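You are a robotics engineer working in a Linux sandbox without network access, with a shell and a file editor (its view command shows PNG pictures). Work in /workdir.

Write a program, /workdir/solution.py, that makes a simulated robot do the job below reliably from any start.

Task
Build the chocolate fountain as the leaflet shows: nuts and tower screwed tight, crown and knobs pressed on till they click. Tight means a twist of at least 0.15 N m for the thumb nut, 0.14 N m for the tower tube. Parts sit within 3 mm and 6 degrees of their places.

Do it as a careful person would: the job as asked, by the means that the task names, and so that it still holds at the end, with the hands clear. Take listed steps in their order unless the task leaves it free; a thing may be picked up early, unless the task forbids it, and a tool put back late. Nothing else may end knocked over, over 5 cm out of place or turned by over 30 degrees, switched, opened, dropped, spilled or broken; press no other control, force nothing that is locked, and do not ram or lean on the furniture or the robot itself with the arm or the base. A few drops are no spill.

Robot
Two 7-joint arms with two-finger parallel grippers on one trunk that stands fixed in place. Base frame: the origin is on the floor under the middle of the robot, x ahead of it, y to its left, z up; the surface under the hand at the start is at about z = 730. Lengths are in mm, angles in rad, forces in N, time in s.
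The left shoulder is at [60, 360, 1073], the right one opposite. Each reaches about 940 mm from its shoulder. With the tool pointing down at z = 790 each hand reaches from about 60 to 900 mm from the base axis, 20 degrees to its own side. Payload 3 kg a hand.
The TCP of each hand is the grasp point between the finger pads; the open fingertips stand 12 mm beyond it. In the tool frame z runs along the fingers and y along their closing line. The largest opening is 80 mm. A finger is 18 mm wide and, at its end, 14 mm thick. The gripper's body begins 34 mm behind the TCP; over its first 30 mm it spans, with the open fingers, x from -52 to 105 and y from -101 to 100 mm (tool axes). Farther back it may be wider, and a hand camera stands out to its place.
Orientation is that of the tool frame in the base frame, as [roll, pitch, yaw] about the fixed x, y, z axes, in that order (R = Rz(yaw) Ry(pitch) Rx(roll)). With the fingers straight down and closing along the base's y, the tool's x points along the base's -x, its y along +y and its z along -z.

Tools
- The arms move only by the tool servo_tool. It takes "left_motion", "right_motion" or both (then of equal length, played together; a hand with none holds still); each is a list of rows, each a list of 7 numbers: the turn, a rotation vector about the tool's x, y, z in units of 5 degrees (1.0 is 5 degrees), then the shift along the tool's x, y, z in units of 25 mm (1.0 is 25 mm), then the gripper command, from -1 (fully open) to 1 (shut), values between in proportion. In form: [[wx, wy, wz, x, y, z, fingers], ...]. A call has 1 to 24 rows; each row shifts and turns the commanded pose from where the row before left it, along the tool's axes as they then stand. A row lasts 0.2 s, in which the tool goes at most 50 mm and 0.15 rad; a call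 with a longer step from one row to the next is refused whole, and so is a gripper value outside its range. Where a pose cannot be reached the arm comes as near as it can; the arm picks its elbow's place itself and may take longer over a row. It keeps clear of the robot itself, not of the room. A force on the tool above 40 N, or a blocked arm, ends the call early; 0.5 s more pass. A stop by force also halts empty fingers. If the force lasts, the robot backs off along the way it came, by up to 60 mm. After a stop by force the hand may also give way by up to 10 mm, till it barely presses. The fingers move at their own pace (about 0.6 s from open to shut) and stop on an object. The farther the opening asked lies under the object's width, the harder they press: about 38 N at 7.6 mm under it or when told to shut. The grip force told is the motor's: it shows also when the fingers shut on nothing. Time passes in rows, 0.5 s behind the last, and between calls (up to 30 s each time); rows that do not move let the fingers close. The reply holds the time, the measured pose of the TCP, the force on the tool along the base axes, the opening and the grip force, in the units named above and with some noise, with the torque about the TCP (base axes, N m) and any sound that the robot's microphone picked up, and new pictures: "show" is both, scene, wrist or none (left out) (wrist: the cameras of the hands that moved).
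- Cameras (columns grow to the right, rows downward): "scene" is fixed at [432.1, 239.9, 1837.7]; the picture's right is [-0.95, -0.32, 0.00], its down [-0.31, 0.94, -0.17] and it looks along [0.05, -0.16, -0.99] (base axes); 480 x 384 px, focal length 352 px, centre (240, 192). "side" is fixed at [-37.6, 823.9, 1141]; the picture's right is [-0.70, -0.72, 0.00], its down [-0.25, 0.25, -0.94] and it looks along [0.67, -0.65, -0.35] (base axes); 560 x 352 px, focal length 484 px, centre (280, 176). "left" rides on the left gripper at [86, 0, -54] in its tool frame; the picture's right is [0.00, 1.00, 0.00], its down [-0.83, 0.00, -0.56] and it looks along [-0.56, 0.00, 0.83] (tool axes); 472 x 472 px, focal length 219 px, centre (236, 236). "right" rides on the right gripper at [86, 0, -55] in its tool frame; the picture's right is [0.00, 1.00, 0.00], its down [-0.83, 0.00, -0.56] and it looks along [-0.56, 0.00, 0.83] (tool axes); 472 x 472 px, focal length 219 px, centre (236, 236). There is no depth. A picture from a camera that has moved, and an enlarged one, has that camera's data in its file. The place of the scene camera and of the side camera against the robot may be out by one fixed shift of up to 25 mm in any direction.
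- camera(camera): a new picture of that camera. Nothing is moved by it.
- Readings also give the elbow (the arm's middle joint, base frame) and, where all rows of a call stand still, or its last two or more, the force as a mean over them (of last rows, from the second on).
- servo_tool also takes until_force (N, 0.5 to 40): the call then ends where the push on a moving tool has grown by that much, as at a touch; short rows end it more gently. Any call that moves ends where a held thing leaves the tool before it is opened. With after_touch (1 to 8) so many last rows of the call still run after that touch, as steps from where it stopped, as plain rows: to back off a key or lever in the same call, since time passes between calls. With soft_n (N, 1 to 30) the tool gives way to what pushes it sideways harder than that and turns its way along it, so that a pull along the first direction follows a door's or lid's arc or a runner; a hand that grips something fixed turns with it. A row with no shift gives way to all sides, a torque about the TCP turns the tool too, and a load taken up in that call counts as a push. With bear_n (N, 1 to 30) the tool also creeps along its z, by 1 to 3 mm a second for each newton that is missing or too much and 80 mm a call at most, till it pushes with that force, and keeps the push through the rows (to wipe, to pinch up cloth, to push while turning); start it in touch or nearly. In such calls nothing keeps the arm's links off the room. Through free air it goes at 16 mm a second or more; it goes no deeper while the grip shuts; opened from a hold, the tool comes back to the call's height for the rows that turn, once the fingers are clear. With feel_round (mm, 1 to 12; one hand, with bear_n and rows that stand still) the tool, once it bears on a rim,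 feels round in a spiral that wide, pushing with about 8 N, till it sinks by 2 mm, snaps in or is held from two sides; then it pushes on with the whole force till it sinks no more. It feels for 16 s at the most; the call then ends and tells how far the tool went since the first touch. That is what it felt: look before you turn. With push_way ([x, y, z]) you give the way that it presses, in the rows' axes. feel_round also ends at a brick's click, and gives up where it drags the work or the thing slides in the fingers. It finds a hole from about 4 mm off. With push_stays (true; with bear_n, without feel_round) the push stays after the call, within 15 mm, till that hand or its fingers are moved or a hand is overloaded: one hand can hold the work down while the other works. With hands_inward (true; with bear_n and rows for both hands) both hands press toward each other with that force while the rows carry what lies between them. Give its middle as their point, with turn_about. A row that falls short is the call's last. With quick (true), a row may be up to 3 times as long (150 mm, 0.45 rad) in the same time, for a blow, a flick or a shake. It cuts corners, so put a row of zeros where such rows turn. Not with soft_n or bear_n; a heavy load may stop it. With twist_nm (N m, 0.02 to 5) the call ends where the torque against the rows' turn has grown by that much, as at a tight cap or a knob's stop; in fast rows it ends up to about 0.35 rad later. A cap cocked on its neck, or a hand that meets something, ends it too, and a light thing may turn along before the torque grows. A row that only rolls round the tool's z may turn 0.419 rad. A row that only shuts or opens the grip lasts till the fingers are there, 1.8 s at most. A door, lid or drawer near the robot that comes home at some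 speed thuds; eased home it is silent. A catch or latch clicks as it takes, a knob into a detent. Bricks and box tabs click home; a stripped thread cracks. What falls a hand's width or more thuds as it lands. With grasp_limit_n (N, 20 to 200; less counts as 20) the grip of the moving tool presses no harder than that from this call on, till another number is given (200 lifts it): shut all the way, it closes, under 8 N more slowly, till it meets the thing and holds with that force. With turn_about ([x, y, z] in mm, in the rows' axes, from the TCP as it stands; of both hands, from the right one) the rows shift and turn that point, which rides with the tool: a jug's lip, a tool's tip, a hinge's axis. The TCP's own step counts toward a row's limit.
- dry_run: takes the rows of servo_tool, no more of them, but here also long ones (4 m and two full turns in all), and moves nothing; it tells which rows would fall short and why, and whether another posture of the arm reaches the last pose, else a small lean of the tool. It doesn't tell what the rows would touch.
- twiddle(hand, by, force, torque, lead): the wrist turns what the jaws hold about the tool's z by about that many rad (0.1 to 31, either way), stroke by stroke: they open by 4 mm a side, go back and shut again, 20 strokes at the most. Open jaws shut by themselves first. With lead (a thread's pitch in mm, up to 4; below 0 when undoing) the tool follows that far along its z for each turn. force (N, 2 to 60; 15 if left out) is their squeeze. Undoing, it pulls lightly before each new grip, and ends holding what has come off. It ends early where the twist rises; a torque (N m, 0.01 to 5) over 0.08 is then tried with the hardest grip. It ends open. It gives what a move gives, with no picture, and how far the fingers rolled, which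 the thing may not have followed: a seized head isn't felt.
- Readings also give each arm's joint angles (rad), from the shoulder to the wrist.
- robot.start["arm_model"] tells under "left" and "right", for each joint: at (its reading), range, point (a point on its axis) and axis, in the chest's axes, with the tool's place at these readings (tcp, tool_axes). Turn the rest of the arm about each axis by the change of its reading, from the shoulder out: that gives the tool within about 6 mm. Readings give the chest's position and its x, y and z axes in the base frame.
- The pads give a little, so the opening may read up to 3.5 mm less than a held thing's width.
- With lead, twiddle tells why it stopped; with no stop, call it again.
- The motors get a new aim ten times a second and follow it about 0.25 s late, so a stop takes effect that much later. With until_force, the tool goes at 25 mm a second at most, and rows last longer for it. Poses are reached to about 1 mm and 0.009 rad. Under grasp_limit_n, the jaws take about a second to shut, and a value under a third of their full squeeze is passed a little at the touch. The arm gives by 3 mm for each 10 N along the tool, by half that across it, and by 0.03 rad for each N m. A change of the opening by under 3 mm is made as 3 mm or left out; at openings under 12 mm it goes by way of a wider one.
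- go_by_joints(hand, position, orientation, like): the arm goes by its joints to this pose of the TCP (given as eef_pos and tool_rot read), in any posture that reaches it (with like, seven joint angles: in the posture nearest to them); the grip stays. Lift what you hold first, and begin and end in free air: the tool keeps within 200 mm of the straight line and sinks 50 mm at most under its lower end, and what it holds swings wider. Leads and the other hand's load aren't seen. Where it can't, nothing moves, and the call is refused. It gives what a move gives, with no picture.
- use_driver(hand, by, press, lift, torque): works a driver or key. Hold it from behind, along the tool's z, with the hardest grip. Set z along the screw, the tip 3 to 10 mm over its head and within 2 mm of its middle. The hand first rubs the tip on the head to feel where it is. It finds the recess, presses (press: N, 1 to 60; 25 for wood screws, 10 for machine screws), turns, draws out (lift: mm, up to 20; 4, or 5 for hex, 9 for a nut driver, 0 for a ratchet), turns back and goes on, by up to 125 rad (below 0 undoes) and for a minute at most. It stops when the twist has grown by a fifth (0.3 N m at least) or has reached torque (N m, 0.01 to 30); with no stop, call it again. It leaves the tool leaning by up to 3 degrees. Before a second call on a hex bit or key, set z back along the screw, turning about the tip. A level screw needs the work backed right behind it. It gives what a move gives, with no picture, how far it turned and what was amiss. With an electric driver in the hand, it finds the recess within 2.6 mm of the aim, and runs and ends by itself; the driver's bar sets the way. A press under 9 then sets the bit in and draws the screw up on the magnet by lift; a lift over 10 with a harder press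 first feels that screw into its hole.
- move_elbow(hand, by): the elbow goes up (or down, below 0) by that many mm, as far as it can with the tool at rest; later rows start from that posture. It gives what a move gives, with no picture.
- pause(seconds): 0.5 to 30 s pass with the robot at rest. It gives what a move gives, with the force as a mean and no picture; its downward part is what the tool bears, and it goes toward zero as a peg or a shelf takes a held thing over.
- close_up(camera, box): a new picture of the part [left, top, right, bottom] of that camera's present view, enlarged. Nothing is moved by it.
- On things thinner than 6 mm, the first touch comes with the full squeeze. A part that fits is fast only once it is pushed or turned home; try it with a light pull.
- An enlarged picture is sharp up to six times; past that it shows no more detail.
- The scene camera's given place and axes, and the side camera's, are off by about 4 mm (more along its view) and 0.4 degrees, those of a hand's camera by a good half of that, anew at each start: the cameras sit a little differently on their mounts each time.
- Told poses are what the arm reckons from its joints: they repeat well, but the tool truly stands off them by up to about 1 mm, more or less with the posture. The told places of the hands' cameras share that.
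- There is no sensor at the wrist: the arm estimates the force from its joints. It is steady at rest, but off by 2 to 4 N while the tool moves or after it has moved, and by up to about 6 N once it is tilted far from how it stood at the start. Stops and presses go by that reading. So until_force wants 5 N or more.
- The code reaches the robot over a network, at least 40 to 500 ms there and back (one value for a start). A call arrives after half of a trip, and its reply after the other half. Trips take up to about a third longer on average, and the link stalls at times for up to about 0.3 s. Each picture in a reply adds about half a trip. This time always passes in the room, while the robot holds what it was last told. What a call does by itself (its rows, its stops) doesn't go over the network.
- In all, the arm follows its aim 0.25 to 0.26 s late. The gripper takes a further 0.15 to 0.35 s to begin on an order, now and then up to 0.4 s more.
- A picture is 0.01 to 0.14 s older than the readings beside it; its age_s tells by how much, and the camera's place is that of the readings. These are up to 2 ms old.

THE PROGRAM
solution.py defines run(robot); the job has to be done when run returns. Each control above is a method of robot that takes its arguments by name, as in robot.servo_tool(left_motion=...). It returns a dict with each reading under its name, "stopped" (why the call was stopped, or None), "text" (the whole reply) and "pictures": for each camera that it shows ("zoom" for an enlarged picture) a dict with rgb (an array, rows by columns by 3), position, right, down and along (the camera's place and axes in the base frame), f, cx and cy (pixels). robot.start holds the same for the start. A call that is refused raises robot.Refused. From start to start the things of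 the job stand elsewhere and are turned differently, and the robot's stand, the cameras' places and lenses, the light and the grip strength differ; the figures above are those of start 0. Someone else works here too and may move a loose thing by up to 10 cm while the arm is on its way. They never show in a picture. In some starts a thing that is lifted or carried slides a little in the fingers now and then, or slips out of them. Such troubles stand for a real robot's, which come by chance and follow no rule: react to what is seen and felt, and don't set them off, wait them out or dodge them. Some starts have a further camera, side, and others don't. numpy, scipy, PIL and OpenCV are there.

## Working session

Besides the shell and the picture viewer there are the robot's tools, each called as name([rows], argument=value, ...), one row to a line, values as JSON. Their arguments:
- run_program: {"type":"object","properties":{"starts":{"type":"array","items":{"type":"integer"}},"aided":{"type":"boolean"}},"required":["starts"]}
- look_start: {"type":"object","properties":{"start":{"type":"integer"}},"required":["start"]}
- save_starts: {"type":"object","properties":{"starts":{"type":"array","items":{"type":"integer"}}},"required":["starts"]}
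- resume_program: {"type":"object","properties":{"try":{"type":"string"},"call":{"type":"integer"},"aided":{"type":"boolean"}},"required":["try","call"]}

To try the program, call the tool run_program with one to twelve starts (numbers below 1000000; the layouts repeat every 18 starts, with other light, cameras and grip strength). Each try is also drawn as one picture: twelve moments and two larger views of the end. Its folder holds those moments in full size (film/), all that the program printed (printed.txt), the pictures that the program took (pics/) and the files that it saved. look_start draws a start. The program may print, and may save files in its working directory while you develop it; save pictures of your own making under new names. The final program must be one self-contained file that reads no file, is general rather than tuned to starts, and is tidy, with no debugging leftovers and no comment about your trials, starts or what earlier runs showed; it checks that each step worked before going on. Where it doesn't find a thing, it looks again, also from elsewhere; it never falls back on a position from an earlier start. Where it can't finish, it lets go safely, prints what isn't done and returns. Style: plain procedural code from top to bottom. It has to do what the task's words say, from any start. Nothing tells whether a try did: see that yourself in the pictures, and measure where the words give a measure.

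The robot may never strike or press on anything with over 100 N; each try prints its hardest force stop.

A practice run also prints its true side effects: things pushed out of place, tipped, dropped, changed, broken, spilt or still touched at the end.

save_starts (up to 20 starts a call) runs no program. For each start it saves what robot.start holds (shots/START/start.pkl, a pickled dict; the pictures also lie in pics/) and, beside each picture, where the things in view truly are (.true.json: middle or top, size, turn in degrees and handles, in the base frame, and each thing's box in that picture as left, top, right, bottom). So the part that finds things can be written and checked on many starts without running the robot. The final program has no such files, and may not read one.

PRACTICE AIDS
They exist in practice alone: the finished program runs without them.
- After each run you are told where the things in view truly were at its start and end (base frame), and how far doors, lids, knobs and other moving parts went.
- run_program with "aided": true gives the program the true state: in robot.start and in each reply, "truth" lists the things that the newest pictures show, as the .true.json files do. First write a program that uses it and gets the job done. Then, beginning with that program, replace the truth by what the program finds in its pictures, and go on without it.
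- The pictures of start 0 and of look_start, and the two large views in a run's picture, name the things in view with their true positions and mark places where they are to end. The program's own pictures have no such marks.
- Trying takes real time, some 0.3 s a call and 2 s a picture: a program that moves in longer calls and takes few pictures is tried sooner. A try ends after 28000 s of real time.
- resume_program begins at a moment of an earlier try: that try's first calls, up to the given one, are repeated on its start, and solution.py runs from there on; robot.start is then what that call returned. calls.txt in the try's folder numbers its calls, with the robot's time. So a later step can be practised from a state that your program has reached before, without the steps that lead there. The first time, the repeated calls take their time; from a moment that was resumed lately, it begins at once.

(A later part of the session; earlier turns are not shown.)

```bash
cd /workdir; ls runs | tail -20; for r in runs/034_*; do echo == $r; ls $r | head; grep -E '^(--|!!|SURVEY)|fallen|TRUTH|spilt|auger pic|Error|Traceback' $r/log.txt | cut -c1-220 | head -40; done
```

```text
030_start55
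030_start59
030_start70
031_start55
031_start59
031_start70
031_start74
032_start100
032_start101
032_start102
032_start103
032_start104
032_start105
032_start106
032_start55
033_start70
033_start74
034_start54
034_start70
034_start74
== runs/034_start54
c001.pkl
c002.pkl
c003.pkl
c008.pkl
c012.pkl
c016.pkl
c018.pkl
c020.pkl
c022.pkl
c025.pkl
   spilt 45 [([605.0, -178.0, 743.0], 90)]
   spilt 85 [([291.0, -135.0, 11.0], 180)]
   spilt 85 [([491.0, 191.0, 745.0], 0), ([468.0, 137.0, 741.0], 74), ([485.0, -94.0, 745.0], 0)]
   spilt 85 [([183.0, 153.0, 9.0], 180)]
   spilt 85 [([515.0, -12.0, 745.0], 0)]
=== checkpoint spilt call 140
SURVEY [('thumb nut', [486.0, -93.0], 0.86), ('thumb nut', [490.0, 191.0], 0.73), ('thumb nut', [345.0, -114.0], 0.75), ('foot', [326.0, -91.0], 0.74), ('crown', [517.0, -11.0], 0.71), ('red knob', [754.0, 168.0], 0.58)]
auger pic 143
-- foot [([291.0, -135.0, 11.0], 180)]
-- thumb nut [([491.0, 191.0, 745.0], 0), ([468.0, 137.0, 741.0], 74), ([485.0, -94.0, 745.0], 0)]
-- red knob [([183.0, 153.0, 9.0], 180)]
-- crown [([515.0, -12.0, 745.0], 0)]
== runs/034_start70
c001.pkl
c002.pkl
c003.pkl
c008.pkl
c012.pkl
c016.pkl
c018.pkl
c020.pkl
c022.pkl
c025.pkl
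   spilt 45 [([478.0, -40.0, 742.0], 90)]
   spilt 85 [([165.0, 100.0, 57.0], 180)]
   spilt 85 [([-210.0, 339.0, 15.0], 180), ([560.0, -231.0, 745.0], 0), ([508.0, -237.0, 745.0], 0)]
   spilt 85 [([12.0, -1135.0, 12.0], 90)]
   spilt 85 [([499.0, 17.0, 745.0], 0)]
=== checkpoint spilt call 130
SURVEY [('thumb nut', [558.0, -231.0], 0.88), ('thumb nut', [506.0, -237.0], 0.82), ('foot', [758.0, 534.0], 0.82), ('crown', [792.0, 662.0], 0.81), ('thumb nut', [306.0, 100.0], 0.75), ('red knob', [744.0, -84.0], 0.63)
auger pic 133
-- foot [([165.0, 100.0, 57.0], 180)]
-- thumb nut [([-210.0, 339.0, 15.0], 180), ([560.0, -231.0, 745.0], 0), ([508.0, -237.0, 745.0], 0)]
-- red knob [([12.0, -1135.0, 12.0], 90)]
-- crown [([499.0, 17.0, 745.0], 0)]
== runs/034_start74
c001.pkl
c002.pkl
c003.pkl
c008.pkl
c012.pkl
c016.pkl
c018.pkl
c020.pkl
c022.pkl
c025.pkl
!! the right camera could not be measured
   spilt 45 [([603.0, 401.0, 743.0], 90)]
   spilt 85 [([668.0, 286.0, 741.0], 180)]
!! TROUBLE the thumb nut is not where it was seen
!! TROUBLE the red knob is not where it was seen
!! TROUBLE the crown is not where it was seen
=== checkpoint spilt call 89
SURVEY [('thumb nut', [453.0, 2.0], 0.87), ('thumb nut', [458.0, 61.0], 0.85), ('foot', [740.0, 663.0], 0.82), ('thumb nut', [334.0, 203.0], 0.79), ('crown', [309.0, -85.0], 0.73), ('red knob', [691.0, -42.0], 0.58)]
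auger pic 92
-- foot [([668.0, 286.0, 741.0], 180)]
-- thumb nut [([452.0, 2.0, 745.0], 0), ([457.0, 61.0, 745.0], 0), ([389.0, -192.0, 745.0], 0)]
-- red knob [([407.0, -317.0, 739.0], 0)]
-- crown [([777.0, -257.0, 745.0], 0)]
```

```bash
cd /workdir; cat src/00_head.py src/10_motion.py
```

```text
"""Build the chocolate fountain as its leaflet shows. Lengths are in mm, in the robot's base frame."""
import functools
import itertools

import cv2
import numpy as np
from scipy.optimize import least_squares
from scipy.spatial.transform import Rotation

HANDS = ("left", "right")
UP = np.array([0.0, 0.0, 1.0])
DOWNWARD = np.diag([-1.0, 1.0, -1.0])
TABLE = 730.0
SHOULDER = {"left": np.array([60.0, 360.0, 1073.0]), "right": np.array([60.0, -360.0, 1073.0])}
WRIST_MIDDLE = {"left": -0.785, "right": 0.785}
WRIST_RANGE = 2.86
ARM = 713.0

AUGER_PITCH = 18.3
STUD_CIRCLE = 44.0
BASIN_FLOOR = 53.0
PINS = np.array([[-114.0, 32.0, 0.0], [-114.0, -32.0, 0.0]])
STUDS = STUD_CIRCLE * np.array([[1.0, 0.0, 0.0], [-0.5, 0.866, 0.0], [-0.5, -0.866, 0.0]])

# Each part, standing, from its bottom: rings (radius, z) that show from above, drums (radius, low, high) that
# make up its body, a circle on which to read its colour, and the range of that colour against the table's
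# (red to green, green to blue, brightness). It is gripped at a height, where it has a width. Holes lie on the
# studs' circle; a part with bores (radius, z) is known by its drums and those.
METAL, DARK = ((-0.45, -0.62, -0.4), (-0.1, -0.18, 1.3)), ((-0.45, -0.62, -1.6), (-0.1, -0.18, -0.15))
RED, RUST = ((0.2, -0.65, -2.0), (1.5, -0.14, 1.0)), ((0.2, -0.2, -1.5), (0.9, 0.25, 0.5))
WHITE = ((-0.45, -0.62, 0.2), (-0.1, -0.18, 1.6))
PARTS = {
    "base": dict(rings=[(70, 50)], drums=[(80, 0, 50)], spot=(58, 50), colour=RED),
    "base with basin": dict(rings=[(88, 82), (85, 82)], drums=[(88, 0, 82)], spot=(86.5, 82), colour=METAL),
    "basin": dict(rings=[(88, 32), (85, 32), (68, 3), (8.1, 3)], drums=[(88, 0, 32)], spot=(55, 3), colour=METAL,
                  holes=[(3.45, 3)], grip=(25, 3)),
    "seal": dict(rings=[(13.1, 9), (8.6, 9)], drums=[(13.1, 0, 9)], spot=(10.8, 9), colour=RUST, grip=(13, 26),
                 shut=23, bores=[(8.6, 9)]),
    "foot": dict(rings=[(21.5, 23), (19.1, 23)], drums=[(53, 0, 4), (21.5, 4, 23)], spot=(20.3, 23), colour=METAL,
                 holes=[(3.15, 4), (9, 4)], grip=(20, 43), under=dict(rings=[(21.5, 0)], holes=[(3.15, 0), (9, 0)])),
    "thumb nut": dict(rings=[(12.5, 29)], drums=[(7.5, 0, 17), (12.5, 17, 29)], spot=(7, 30), colour=DARK,
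                      grip=(31, 25), bores=[]),
    "tube": dict(rings=[(16.2, 124.5), (15.1, 124.5)], grip=(111, 35), bores=[(14.3, 0), (15.1, 124.5)],
                 drums=[(16.2, 0, 2), (17.5, 2, 38), (21.5, 38, 42), (17.5, 42, 120), (16.2, 120, 124.5)]),
    "auger": dict(rings=[(5.4, 143)], drums=[(13.3, 0, 118), (6.6, 118, 141.5)], grip=(140, 13)),
    "large tier": dict(rings=[(21.5, 27), (17.9, 27), (60, 2)], drums=[(60, 0, 5), (45, 5, 12), (21.5, 12, 27)],
                       spot=(42, 9), colour=METAL, grip=(29, 43)),
    "medium tier": dict(rings=[(21.5, 25), (17.9, 25), (49, 2)], drums=[(49, 0, 5), (38, 5, 12), (21.5, 12, 25)],
                        spot=(35, 9), colour=METAL, grip=(27, 43)),
    "small tier": dict(rings=[(21.5, 23), (17.9, 23), (38, 2), (33, 8.6)], drums=[(38, 0, 10), (21.5, 10, 23)],
                       spot=(27, 11), colour=METAL, grip=(25, 43)),
    "sleeve": dict(rings=[(21.5, 14), (19.1, 14)], drums=[(21.5, 0, 14)], spot=(20.3, 14), colour=DARK, grip=(15, 43),
                   bores=[(19.1, 14)]),
    "crown": dict(rings=[(26, 30), (22.9, 30), (14, 18)], drums=[(21.5, 0, 18), (26, 18, 30)], spot=(24.5, 30),
                  colour=METAL, grip=(28, 52)),
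    "red knob": dict(rings=[(12.4, 17)], drums=[(12.4, 0, 17)], spot=(7, 18), colour=RED, grip=(18, 25), bores=[]),
    "white knob": dict(rings=[(12.4, 17)], drums=[(12.4, 0, 17)], spot=(7, 18), colour=WHITE, grip=(18, 25), bores=[]),
}

# The leaflet's steps: the part, its place on the base, and the height at which it first meets what is there.
# The knobs go on the pins of their colour. Threads: pitch, length, and the twist to tighten them with (N m).
STEPS = [("basin", 50 * UP, 75), ("seal", 53 * UP, 75), ("foot", 53 * UP, 75),
         *(("thumb nut", stud + 57 * UP, 70) for stud in STUDS), ("tube", 62 * UP, 76), ("auger", 62 * UP, 187),
         ("large tier", 91.3 * UP, 207), ("sleeve", 118.3 * UP, 207), ("medium tier", 121.3 * UP, 207),
         ("sleeve", 146.3 * UP, 207), ("small tier", 151.4 * UP, 207), ("crown", 177 * UP, 207),
         ("red knob", 24 * UP, 35), ("white knob", 24 * UP, 35)]
# Tilts at which a part that has fallen may come to rest.
RESTS = {"thumb nut": (1.285, np.pi / 2, np.pi), "tube": (1.62,), "auger": (np.pi / 2,), "crown": (1.42, np.pi),
         "red knob": (np.pi / 2, np.pi), "white knob": (np.pi / 2, np.pi), "foot": (np.pi,)}
LONG = ("tube", "auger")
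THREADS = {"thumb nut": (0.8, 5.0, 0.27), "tube": (2.8, 8.0, 0.25)}

NOW = {}        # the robot and its latest readings
JAWS = {}       # the opening last asked of each hand
LENS = {}       # how each hand's camera is told to sit on the tool
MOUNT = {}      # how far it was measured to be off that
HELD = {}       # what each hand holds, and where in the tool's frame
THINGS = []     # the loose parts on the table
CLUTTER = []    # everything else there, as posts (x, y, radius, top)
MISTAKEN = []   # sightings that a closer look has ruled out
FAILED = []     # grips that went wrong
FALLEN = set()  # kinds of parts of which one may have fallen
FOUNTAIN = {"on": []}   # where the base stands and what is on it


class Trouble(Exception):
    """A step did not go as it should."""


def other_than(hand):
    return HANDS[1 - HANDS.index(hand)]


def turn(vector):
    return Rotation.from_rotvec(vector).as_matrix()


def spin(angle):
    return turn(UP * angle)


def turn_of(matrix):
    return Rotation.from_matrix(matrix).as_rotvec()


def heading(angle):
    return np.array([np.cos(angle), np.sin(angle), 0.0])


def bearing(vector):
    return np.arctan2(vector[1], vector[0])


def wrapped(angle, period=2 * np.pi):
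    return (angle + period / 2) % period - period / 2


def apart(a, b):
    return np.hypot(a[0] - b[0], a[1] - b[1])


def lean_of(direction):
    """The shortest turn that takes the vertical to this direction."""
    pivot = np.cross(UP, direction)
    sine = np.linalg.norm(pivot)
    return pivot * np.arctan2(sine, direction[2]) / max(sine, 1e-9)


def facing(yaw, lean=(0.0, 0.0, 0.0)):
    """Tool axes: fingers down, turned by yaw, then leaned."""
    return turn(lean) @ spin(yaw) @ DOWNWARD


# ---------------------------------------------------------------- moving

def call(control, **arguments):
    reply = getattr(NOW["robot"], control)(**arguments)
    NOW.update(reply)
    NOW["sounds"] += " ".join(line for line in reply["text"].splitlines() if line.startswith("heard"))
    return reply


def pose(hand):
    return np.array(NOW[hand + "_eef_pos"], float), Rotation.from_euler("xyz", NOW[hand + "_tool_rot"]).as_matrix()


def wrist_roll(hand):
    """How far the last joint stands from the middle of its range, counted as a yaw."""
    return np.sign(SHOULDER[hand][1]) * NOW[hand + "_joint angles"][6] - WRIST_MIDDLE[hand]


def lean_and_yaw(hand, at, axes, roll=0.0):
    """The inverse of facing(), with the yaw counted the way that the wrist can turn: nearest to this roll."""
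    lean = lean_of(-axes[:, 2])
    near = bearing(at - 207 * axes[:, 2] - SHOULDER[hand]) + WRIST_MIDDLE[hand] + roll
    return lean, near + wrapped(bearing((turn(-lean) @ axes @ DOWNWARD)[:, 0]) - near)


def rows_through(hand, poses, step=45.0, angle=0.14):
    at, axes = pose(hand)
    rows = []
    for to, to_axes in poses:
        swing = turn_of(axes.T @ to_axes)
        count = int(np.ceil(max(np.linalg.norm(to - at) / step, np.linalg.norm(swing) / angle, 0.5)))
        for _ in range(count):
            shift = (to - at) @ axes / count
            rows.append([*np.degrees(swing / count) / 5, *shift / 25, 1 - JAWS[hand] / 40])
            axes = axes @ turn(swing / count)
        at = to
    return rows


def still(hand, count):
    return [[0.0] * 6 + [1 - JAWS[hand] / 40] for _ in range(count)]


def play(hand, rows, **options):
    for first in range(0, len(rows), 24):
        reply = call("servo_tool", **{hand + "_motion": rows[first:first + 24]}, **options)
        if reply["stopped"]:
            break
    return reply


def glide(hand, at, axes=None, step=45.0, **options):
    return play(hand, rows_through(hand, [(at, pose(hand)[1] if axes is None else axes)], step), **options)


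def settle(hand, at, axes, within=0.45):
    """Go straight to a pose near by and correct what the arm misses it by."""
    for attempt in range(4):
        now, now_axes = pose(hand)
        askew = attempt < 2 and np.linalg.norm(turn_of(now_axes.T @ axes)) > 0.012
        if apart(at, now) < within + 0.1 * attempt and abs(at[2] - now[2]) < 1.0 and not askew:
            break
        goal = now + (at - now) * (0.6 if attempt else 1), axes if askew else now_axes
        play(hand, rows_through(hand, [goal], 12.0) + still(hand, 2))
        check_free(hand)


def check_free(hand):
    if np.linalg.norm(NOW[hand + "_ft_force"]) > 13:
        raise Trouble(f"the {hand} hand has met something")


def feel_toward(hand, at, force, step, slack):
    """Go straight to a place, or till the hand meets something twice at one spot. Returns how far it still is."""
    for _ in range(4):
        before = pose(hand)[0]
        stopped = glide(hand, at, step=step, until_force=force)["stopped"]
        now = pose(hand)[0]
        if not stopped or np.linalg.norm(at - now) < slack or np.linalg.norm(now - before) < 1.5:
            break
    return np.linalg.norm(at - now)


def set_jaws(hand, opening, **options):
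    JAWS[hand] = float(np.clip(opening, 0, 80))
    return play(hand, still(hand, 1), **options)


def wrist_of(hand, at, axes):
    """The middle of the wrist, as seen from the shoulder."""
    flange = at - 207 * axes[:, 2] - SHOULDER[hand]
    across = flange - axes[:, 2] * (flange @ axes[:, 2])
    return flange - 88 * across / np.linalg.norm(across)


def drawn_in(hand, at, axes):
    """The pose, moved toward the shoulder if the arm is too short for it."""
    wrist = wrist_of(hand, at, axes)
    return at - wrist * (1, 1, 0) * max(1 - np.sqrt(max(ARM ** 2 - wrist[2] ** 2, 0)) / np.hypot(*wrist[:2]), 0), axes


def route(hand, start, goal, height, stride=1.0):
    """Poses from the start up to the height, and across while turning till they are over the goal."""
    (lean, yaw), (to_lean, to_yaw) = lean_and_yaw(hand, *start, wrist_roll(hand)), lean_and_yaw(hand, *goal)
    first, last = (np.append(at[:2], max(at[2], height)) for at, _ in (start, goal))
    swing = np.hypot(to_yaw - yaw, np.linalg.norm(to_lean - lean))
    count = int(np.ceil(max(np.linalg.norm(last - first) / 42, swing / 0.135, 1) / stride))
    poses = [(first, start[1])] if first[2] > start[0][2] + 1 else []
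    for share in np.arange(1, count + 1) / count:
        poses.append((first + share * (last - first), facing(yaw + share * (to_yaw - yaw), lean + share * (to_lean - lean))))
    return [drawn_in(hand, *each) for each in poses]
```

```bash
cd /workdir; cat src/20_vision.py src/30_find.py
```

```text
# ---------------------------------------------------------------- outlines in pictures

def camera_from(picture, hand):
    """A picture with its camera's place, put right by what is known of the mount."""
    told = np.column_stack([picture["right"], picture["down"], picture["along"]])
    camera = {"rgb": picture["rgb"].astype(np.float32), "f": picture["f"],
              "centre": np.array([picture["cx"], picture["cy"]], float), "size": np.array(picture["rgb"].shape[1::-1]),
              "tool": (*pose(hand), NOW[hand + "_opening"]),
              "told": (np.array(picture["position"], float), Rotation.from_matrix(told).as_matrix())}
    return remounted(camera, MOUNT[hand])


def remounted(camera, mount):
    at, axes = camera["told"]
    return dict(camera, at=at + axes @ mount[:3], axes=axes @ turn(mount[3:]))


def project(camera, points):
    local = (points - camera["at"]) @ camera["axes"]
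    return local[..., :2] / np.maximum(local[..., 2:], 1.0) * camera["f"] + camera["centre"]


def sample(image, pixels):
    pixels = (pixels - 0.5).astype(np.float32)
    return cv2.remap(image, pixels[..., 0], pixels[..., 1], cv2.INTER_LINEAR, borderMode=cv2.BORDER_REPLICATE)


def in_view(camera, points):
    """Which points lie in the picture and are not hidden by the camera's own fingers or palm."""
    pixels = project(camera, points)
    seen = np.all((pixels > 2) & (pixels < camera["size"] - 2), axis=-1)
    at, axes, opening = camera["tool"]
    eye = (camera["at"] - at) @ axes
    ray = (points - at) @ axes - eye
    ray = np.where(abs(ray) < 1e-6, 1e-6, ray)
    boxes = [((-24, -104, -115), (24, 104, -36))]
    for side in (-1, 1):
        for z0, z1, inner, outer in ((-12, 11, -0.5, 15.5), (-24, -12, 5, 23), (-37, -24, 5, 28)):
            ys = sorted((side * (opening / 2 + inner), side * (opening / 2 + outer)))
            boxes.append(((-11, ys[0], z0), (11, ys[1], z1)))
    for low, high in boxes:
        a, b = (np.array(low) - eye) / ray, (np.array(high) - eye) / ray
        enter, leave = np.minimum(a, b).max(-1), np.maximum(a, b).min(-1)
        seen &= ~((enter < leave) & (enter < 1) & (leave > 0))
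    return seen


def edge_map(rgb):
    """Thin edges, each as the cosine and sine of twice the angle of its normal, weaker where it is faint."""
    light = cv2.GaussianBlur(np.log(rgb + 25), (0, 0), 0.7)
    down, right = cv2.Sobel(light, -1, 0, 1, scale=0.125), cv2.Sobel(light, -1, 1, 0, scale=0.125)
    cos2, sin2 = (right * right - down * down).sum(2), 2 * (right * down).sum(2)
    power, angle = np.hypot(cos2, sin2), np.arctan2(sin2, cos2) / 2
    index = np.stack(np.meshgrid(np.arange(rgb.shape[1]), np.arange(rgb.shape[0])), -1) + 0.5
    across = np.stack([np.cos(angle), np.sin(angle)], -1)
    ridge = (power >= sample(power, index + across)) & (power >= sample(power, index - across))
    weight = 2.4 * ridge / (power + 0.025 ** 2)
    return cv2.GaussianBlur(np.stack([cos2 * weight, sin2 * weight], -1).astype(np.float32), (0, 0), 0.9)


def outline(rings, spacing=1.5, most=72):
    """Points and tangents of level circles (radius, z) or (radius, z, x, y)."""
    points, tangents = [], []
    for radius, z, *middle in rings:
        count = int(np.clip(2 * np.pi * radius / spacing, 16, most))
        angles = (np.arange(count) + 0.37) * 2 * np.pi / count
        out = np.column_stack([np.cos(angles), np.sin(angles), np.zeros(count)])
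        points.append(out * radius + (*(middle or (0, 0)), z))
        tangents.append(np.cross(UP, out))
    return np.vstack(points), np.vstack(tangents)


def joined(*shapes):
    return tuple(np.vstack(arrays) for arrays in zip(*shapes))


def placed(shape, at, axes):
    return shape[0] @ axes.T + at, shape[1] @ axes.T


def hidden(points, eye, drums):
    """Which points stacked cylinders (radius, low, high) hide from the eye."""
    rays = (eye - points) / np.linalg.norm(eye - points, axis=1, keepdims=True)
    probes = points[:, None] + rays[:, None] * np.append(np.arange(1.0, 60.0), np.arange(60.0, 300.0, 3))[:, None]
    out, z = np.hypot(probes[..., 0], probes[..., 1]), probes[..., 2]
    return np.any([(out < radius - 0.1) & (z > low) & (z < high) for radius, low, high in drums], axis=(0, 2))


def unhidden(shape, eye, drums):
    shown = ~hidden(shape[0], eye, drums)
    return shape[0][shown], shape[1][shown]


def turned_outline(eye, drums, bores=()):
    """What stacked cylinders show to an eye in their own frame: rims, sides and bores."""
    rims = [(radius, z) for radius, *ends in drums for z in ends]
    rims = [(radius, z) for radius, z in rims if not any(z == level and 0 < abs(radius - other) < 2 for other, level in rims)]
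    shapes = [outline(rims + list(bores))]
    for radius, low, high in drums:
        heights = np.arange(low + 1, high, 1.5)[:, None] * UP
        for side in (-1, 1) if np.hypot(*eye[:2]) > radius + 0.2 * abs(eye[2] - high) else ():
            edge = radius * heading(bearing(eye) + side * np.arccos(radius / np.hypot(*eye[:2])))
            shapes.append((edge + heights, 0 * heights + UP))
    return unhidden(joined(*shapes), eye, drums)


def likeliest(camera, posed, reach):
    """A few different sets of numbers within +-reach at which the outline that posed() gives lies on edges."""
    chance = np.random.default_rng(0)
    numbers = chance.uniform(-1, 1, (5000, len(reach))) * reach
    numbers[:1500] *= chance.uniform(0, 0.6, (1500, 1))
    points = posed(np.zeros((1, len(reach))))[0][0]
    seen = np.flatnonzero(in_view(camera, points))
    if len(seen) < 12:
        return numbers[:0]
    seen = seen[::len(seen) // 90 + 1]
    pixels = project(camera, posed(np.vstack([0 * reach, np.diag(reach)]), seen)[0])
    sway = np.maximum(np.linalg.norm(pixels[1:] - pixels[0], axis=2).mean(1), 1e-6)
    blur = 2.0
    while blur < 8 and np.prod(np.maximum(sway / blur, 1)) > 2500:
        blur *= 2
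    for blur in (blur, max(blur / 2, 1.5), 1.5):
        small = cv2.resize(camera["rgb"], None, fx=1 / blur, fy=1 / blur, interpolation=cv2.INTER_AREA)
        edges = np.pad(edge_map(small), ((1, 1), (1, 1), (0, 0)))
        points, tangents = posed(numbers, seen)
        pixels = project(camera, points)
        run, rise = np.moveaxis(project(camera, points + 0.1 * tangents) - pixels, -1, 0)
        found = sample(edges, pixels / blur + 1)
        match = (found[..., 0] * (rise * rise - run * run) - found[..., 1] * 2 * run * rise) / (run * run + rise * rise + 1e-12)
        order = np.argsort(-match.mean(1))[:300]
        pixels, best = pixels[order], []
        while len(order) and len(best) < 12:
            best.append(numbers[order[0]])
            other = np.linalg.norm(pixels - pixels[0], axis=2).mean(1) > 2 * blur
            order, pixels = order[other], pixels[other]
        jitter = np.minimum(blur / sway, 0.3) * reach * chance.uniform(0, 1.5, (100 * len(best), 1))
        numbers = np.clip(np.repeat(best, 100, axis=0) + jitter * chance.normal(size=jitter.shape), -reach, reach)
    return np.array(best[:3])


def nearest_edges(camera, points, tangents, span):
    """For each outline point the nearest clear edge within `span` pixels: its pixel, its normal, and if there is one."""
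    if "light" not in camera:
        camera["light"] = cv2.GaussianBlur(np.sqrt(camera["rgb"] + 10), (0, 0), 1.0)
    pixels = project(camera, points)
    along = project(camera, points + 0.1 * tangents) - pixels
    along /= np.linalg.norm(along, axis=1, keepdims=True) + 1e-9
    normals = along[:, ::-1] * (1, -1)
    steps = np.arange(-np.ceil(span) - 1, np.ceil(span) + 1.1, 0.5)
    line = pixels[:, None] + steps[None, :, None] * normals[:, None]
    behind, here, ahead = (sample(camera["light"], line + k * along[:, None]) for k in (-1.5, 0, 1.5))
    profile = (behind + here + ahead) / 3
    slope = np.linalg.norm(profile[:, 2:] - profile[:, :-2], axis=2)
    slant = np.linalg.norm(ahead - behind, axis=2)[:, 1:-1] / 3
    steps = steps[1:-1]
    middle = slope[:, 1:-1]
    crests = (middle >= slope[:, :-2]) & (middle > slope[:, 2:]) & (middle > 2.5 * slant[:, 1:-1])
    merit = crests * np.minimum(middle, 0.5 * slope.max(1, keepdims=True)) * np.exp(-0.7 * (steps[1:-1] / span) ** 2)
    best, row = merit.argmax(1) + 1, np.arange(len(points))
    before, top, after = slope[row, best - 1], slope[row, best], slope[row, best + 1]
    offset = steps[best] + 0.25 * (before - after) / np.minimum(before - 2 * top + after, -1e-6)
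    return pixels + normals * offset[:, None], normals, (merit.max(1) > 0) & (top > 0.15)


def refine(camera, posed, numbers, spread):
    """Fit the numbers to the edges. Returns them and the share of the visible outline that then lies on an edge."""
    trials = np.vstack([0 * spread, np.diag(spread) * 1e-3])
    for span in (5, 4, 3, 3):
        points, tangents = (array[0] for array in posed(numbers[None]))
        edges, normals, found = nearest_edges(camera, points, tangents, span)
        seen = in_view(camera, points)
        found = np.flatnonzero(found & seen)
        if len(found) < 12:
            return numbers, 0.0
        for _ in range(3):
            misses = ((project(camera, posed(numbers + trials, found)[0]) - edges[found]) * normals[found]).sum(2)
            miss, slopes = misses[0], (misses[1:] - misses[0]) * 1e3
            weights = 1 / (1 + (miss / max(0.4, 1.5 * np.median(abs(miss)))) ** 2) ** 2
            normal = (slopes * weights) @ slopes.T + 8 * np.eye(len(spread))
            numbers = numbers - spread * np.linalg.solve(normal, slopes @ (weights * miss) + 8 * numbers / spread)
    return numbers, float((abs(miss) < 1.0).sum() / max(seen.sum(), 0.5 * len(seen)))


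def locate(camera, shape, at, axes, reach, frame=np.eye(3), pivot=None):
    """Find an outline whose place and turn may be off by `reach` (three shifts, three turns) along the frame's axes.

    Returns its place, its axes and the share of it that was seen there."""
    points, tangents = placed(shape, at, axes)
    middle = points.mean(0)
    pivot = middle if pivot is None else pivot
    swell = (points - middle) / np.linalg.norm(points - middle, axis=1).mean()
    reach = np.maximum([*reach, 0.2], 1e-4)

    def posed(numbers, which=slice(None)):
        turns = turn(-numbers[:, 3:6] @ frame.T)
        moved = (points[which] - pivot + swell[which] * numbers[:, 6, None, None]) @ turns
        return moved + pivot + (numbers[:, :3] @ frame.T)[:, None], tangents[which] @ turns

    fits = [refine(camera, posed, numbers, reach / 2) for numbers in likeliest(camera, posed, reach)]
    numbers, share = max(fits, key=lambda fit: fit[1], default=(0 * reach, 0.0))
    turned = turn(frame @ numbers[3:6])
    return pivot + turned @ (at - pivot) + frame @ numbers[:3], turned @ axes, share


# ---------------------------------------------------------------- the parts' shapes, and looking at them

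def radius_of(kind):
    return max(radius for radius, _, _ in PARTS[kind]["drums"])


def core_of(kind):
    """The radius within which nothing else can stand."""
    return 21.5 if kind == "foot" else radius_of(kind)


def height_of(kind):
    return PARTS[kind]["drums"][-1][2]


def rims_of(kind):
    return outline([(radius, z) for radius, *ends in PARTS[kind]["drums"] for z in ends], 12.0, 24)


def is_upright(axes):
    return axes[2, 2] > 0.7


def is_lying(axes):
    return abs(axes[2, 2]) <= 0.7


def resting(kind, axes, spot):
    """A part that is turned so and rests on the level of a spot, with its middle over that."""
    low = (rims_of(kind)[0] @ axes.T)[:, 2].min()
    return {"kind": kind, "at": spot - axes[:, 2] * (1, 1, 0) * height_of(kind) / 2 - low * UP, "axes": axes}


def at_studs(rings):
    return outline([(radius, z, x, y) for radius, z in rings for x, y, _ in STUDS])


def helix(eye):
    """The edge of the auger's flights, as far as the eye sees it."""
    z = np.linspace(38, 118, 180)
    angle = z * 2 * np.pi / AUGER_PITCH
    edge = (np.column_stack([13.3 * np.cos(angle), 13.3 * np.sin(angle), z]),
            np.column_stack([-np.sin(angle), np.cos(angle), np.full(len(z), 0.22)]))
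    return unhidden(edge, eye, [(12.3, 0, 102), (6.6, 102, 141.5)])


def face_of(kind, eye):
    """The part's entry, with what shows from beneath if the eye, in the part's frame, is there."""
    return PARTS[kind] | (PARTS[kind].get("under", {}) if eye[2] < 0 else {})


def shape_of(kind, eye, at, axes):
    """The outline, in its own frame, that a part at this pose shows to the eye."""
    eye = (eye - at) @ axes
    part = face_of(kind, eye)
    if kind == "auger":
        return joined(helix(eye), turned_outline(eye, [(6.6, 110, 141.5)], part["rings"]))
    if "bores" in part or kind == "crown" and eye[2] < height_of(kind) + 0.4 * np.hypot(*eye[:2]):
        return turned_outline(eye, part["drums"], part.get("bores", ()))
    return joined(outline(part["rings"]), at_studs(part["holes"])) if "holes" in part else outline(part["rings"])


def find_part(camera, kind, at, axes, reach, rise=0.3):
    """Find a part that rests within `reach` of this place and within `rise` of its height, turned any way."""
    shape = shape_of(kind, camera["at"], at, axes)
    if is_lying(axes):
        swivel = min(1.8 * reach / height_of(kind), 0.35)
        return locate(camera, shape, at, axes, (reach, reach, rise, 0, 0.03 * rise, swivel), spin(bearing(axes[:, 2])))
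    if kind == "auger":
        fits = []
        for turned in (axes @ spin(yaw) for yaw in (0, 2.1, -2.1)):
            there, turned, _ = locate(camera, shape_of(kind, camera["at"], at, turned), at, turned, (reach, reach, 0, 0, 0, 1.1), pivot=at)
            for lean in (0.07, 0.01):
                shape = shape_of(kind, camera["at"], there, turned)
                there, turned, share = locate(camera, shape, there, turned, (50 * lean, 50 * lean, rise, lean, lean, 0.3))
            fits.append((there, turned, share))
        return max(fits, key=lambda fit: fit[2])
    if "holes" in PARTS[kind]:
        part = face_of(kind, (camera["at"] - at) @ axes)
        at, _, _ = locate(camera, outline(part["rings"]), at, axes, (reach, reach, rise, 0, 0, 0))
        _, axes, _ = locate(camera, at_studs(part["holes"]), at, axes, (1, 1, 0, 0, 0, 1.1), pivot=at)
        return locate(camera, shape, at, axes, (1, 1, 0.3, 0, 0, 0.05), pivot=at)
    return locate(camera, shape, at, axes, (reach, reach, rise, 0, 0, 0))


def find_fallen(camera, kind, spot, reach, rise):
    """Find a part that rests within `reach` of this spot in any of the ways that it can."""
    fits = []
    for tilt in (0.0, *RESTS.get(kind, ())):
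        for way in np.radians(np.arange(0, 360, 30)) if 0 < tilt < 3 else [0.0]:
            guess = resting(kind, spin(way) @ turn((0, tilt, 0)), spot)
            fits.append(find_part(camera, kind, guess["at"], guess["axes"], reach, rise))
    fits.sort(key=lambda fit: -fit[2])
    at, axes, share = max((find_part(camera, kind, *fit[:2], 2.0, rise) for fit in fits[:6]), key=lambda fit: fit[2])
    if kind.endswith("knob") and not is_lying(axes):
        top = np.append(at[:2], spot[2] + height_of(kind))
        bore, face = (np.median(sample(camera["rgb"], project(camera, outline([(radius, 0)])[0] + top)[None]).sum(2))
                      for radius in (1.2, 7))
        at, axes = (top, turn((np.pi, 0, 0))) if bore < 0.7 * face else (top - height_of(kind) * UP, np.eye(3))
    return at, axes, share


def lens_at(hand, at, axes):
    """The hand's camera, without a picture, when the tool has this pose."""
    lens = LENS[hand]
    opening = NOW[hand + "_opening"] if hand in HELD else JAWS[hand]
    return dict(lens, at=at + axes @ lens["at"], axes=axes @ lens["axes"], tool=(at, axes, opening))


def eye_of(hand):
    return lens_at(hand, *pose(hand))["at"]


def look(hand, points, margin=4.0):
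    """An enlarged picture from the hand's camera that takes in these points."""
    lens = lens_at(hand, *pose(hand))
    shifts = margin * np.array([[1, 1, 0], [1, -1, 0], [-1, 1, 0], [-1, -1, 0]])
    pixels = np.clip(project(lens, np.reshape(points, (-1, 1, 3)) + shifts).reshape(-1, 2), 0, lens["size"])
    half = np.clip(np.ptp(pixels, axis=0).max() / 2 + 3, lens["size"].max() / 12, lens["size"].min() / 2)
    middle = np.clip((pixels.min(0) + pixels.max(0)) / 2, half, lens["size"] - half)
    reply = call("close_up", camera=hand, box=[float(edge) for edge in (*middle - half, *middle + half)])
    return camera_from(reply["pictures"]["zoom"], hand)


def solve_mount(hand, views, height):
    """Set the camera's mount so that all views of one point, of known height, agree. Returns the worst misfit."""
    spread = np.array([3.0] * 3 + [0.005] * 3 + [50, 50, 0.7])
    guess = np.array([0.0] * 6 + [*views[-1][1][:2], height])

    def misses(change):
        numbers, result = guess + change * spread, [change]
        for camera, point in views:
            seen = (point - camera["at"]) @ camera["axes"]
            moved = remounted(camera, numbers[:6])
            due = (numbers[6:] - moved["at"]) @ moved["axes"]
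            result += [np.cross(due, seen) / np.linalg.norm(seen) / 0.12, [np.linalg.norm(due) - np.linalg.norm(seen)]]
        return np.concatenate(result)

    answer = least_squares(misses, np.zeros(9))
    MOUNT[hand] = answer.x[:6] * spread[:6]
    return abs(answer.fun).max()
```

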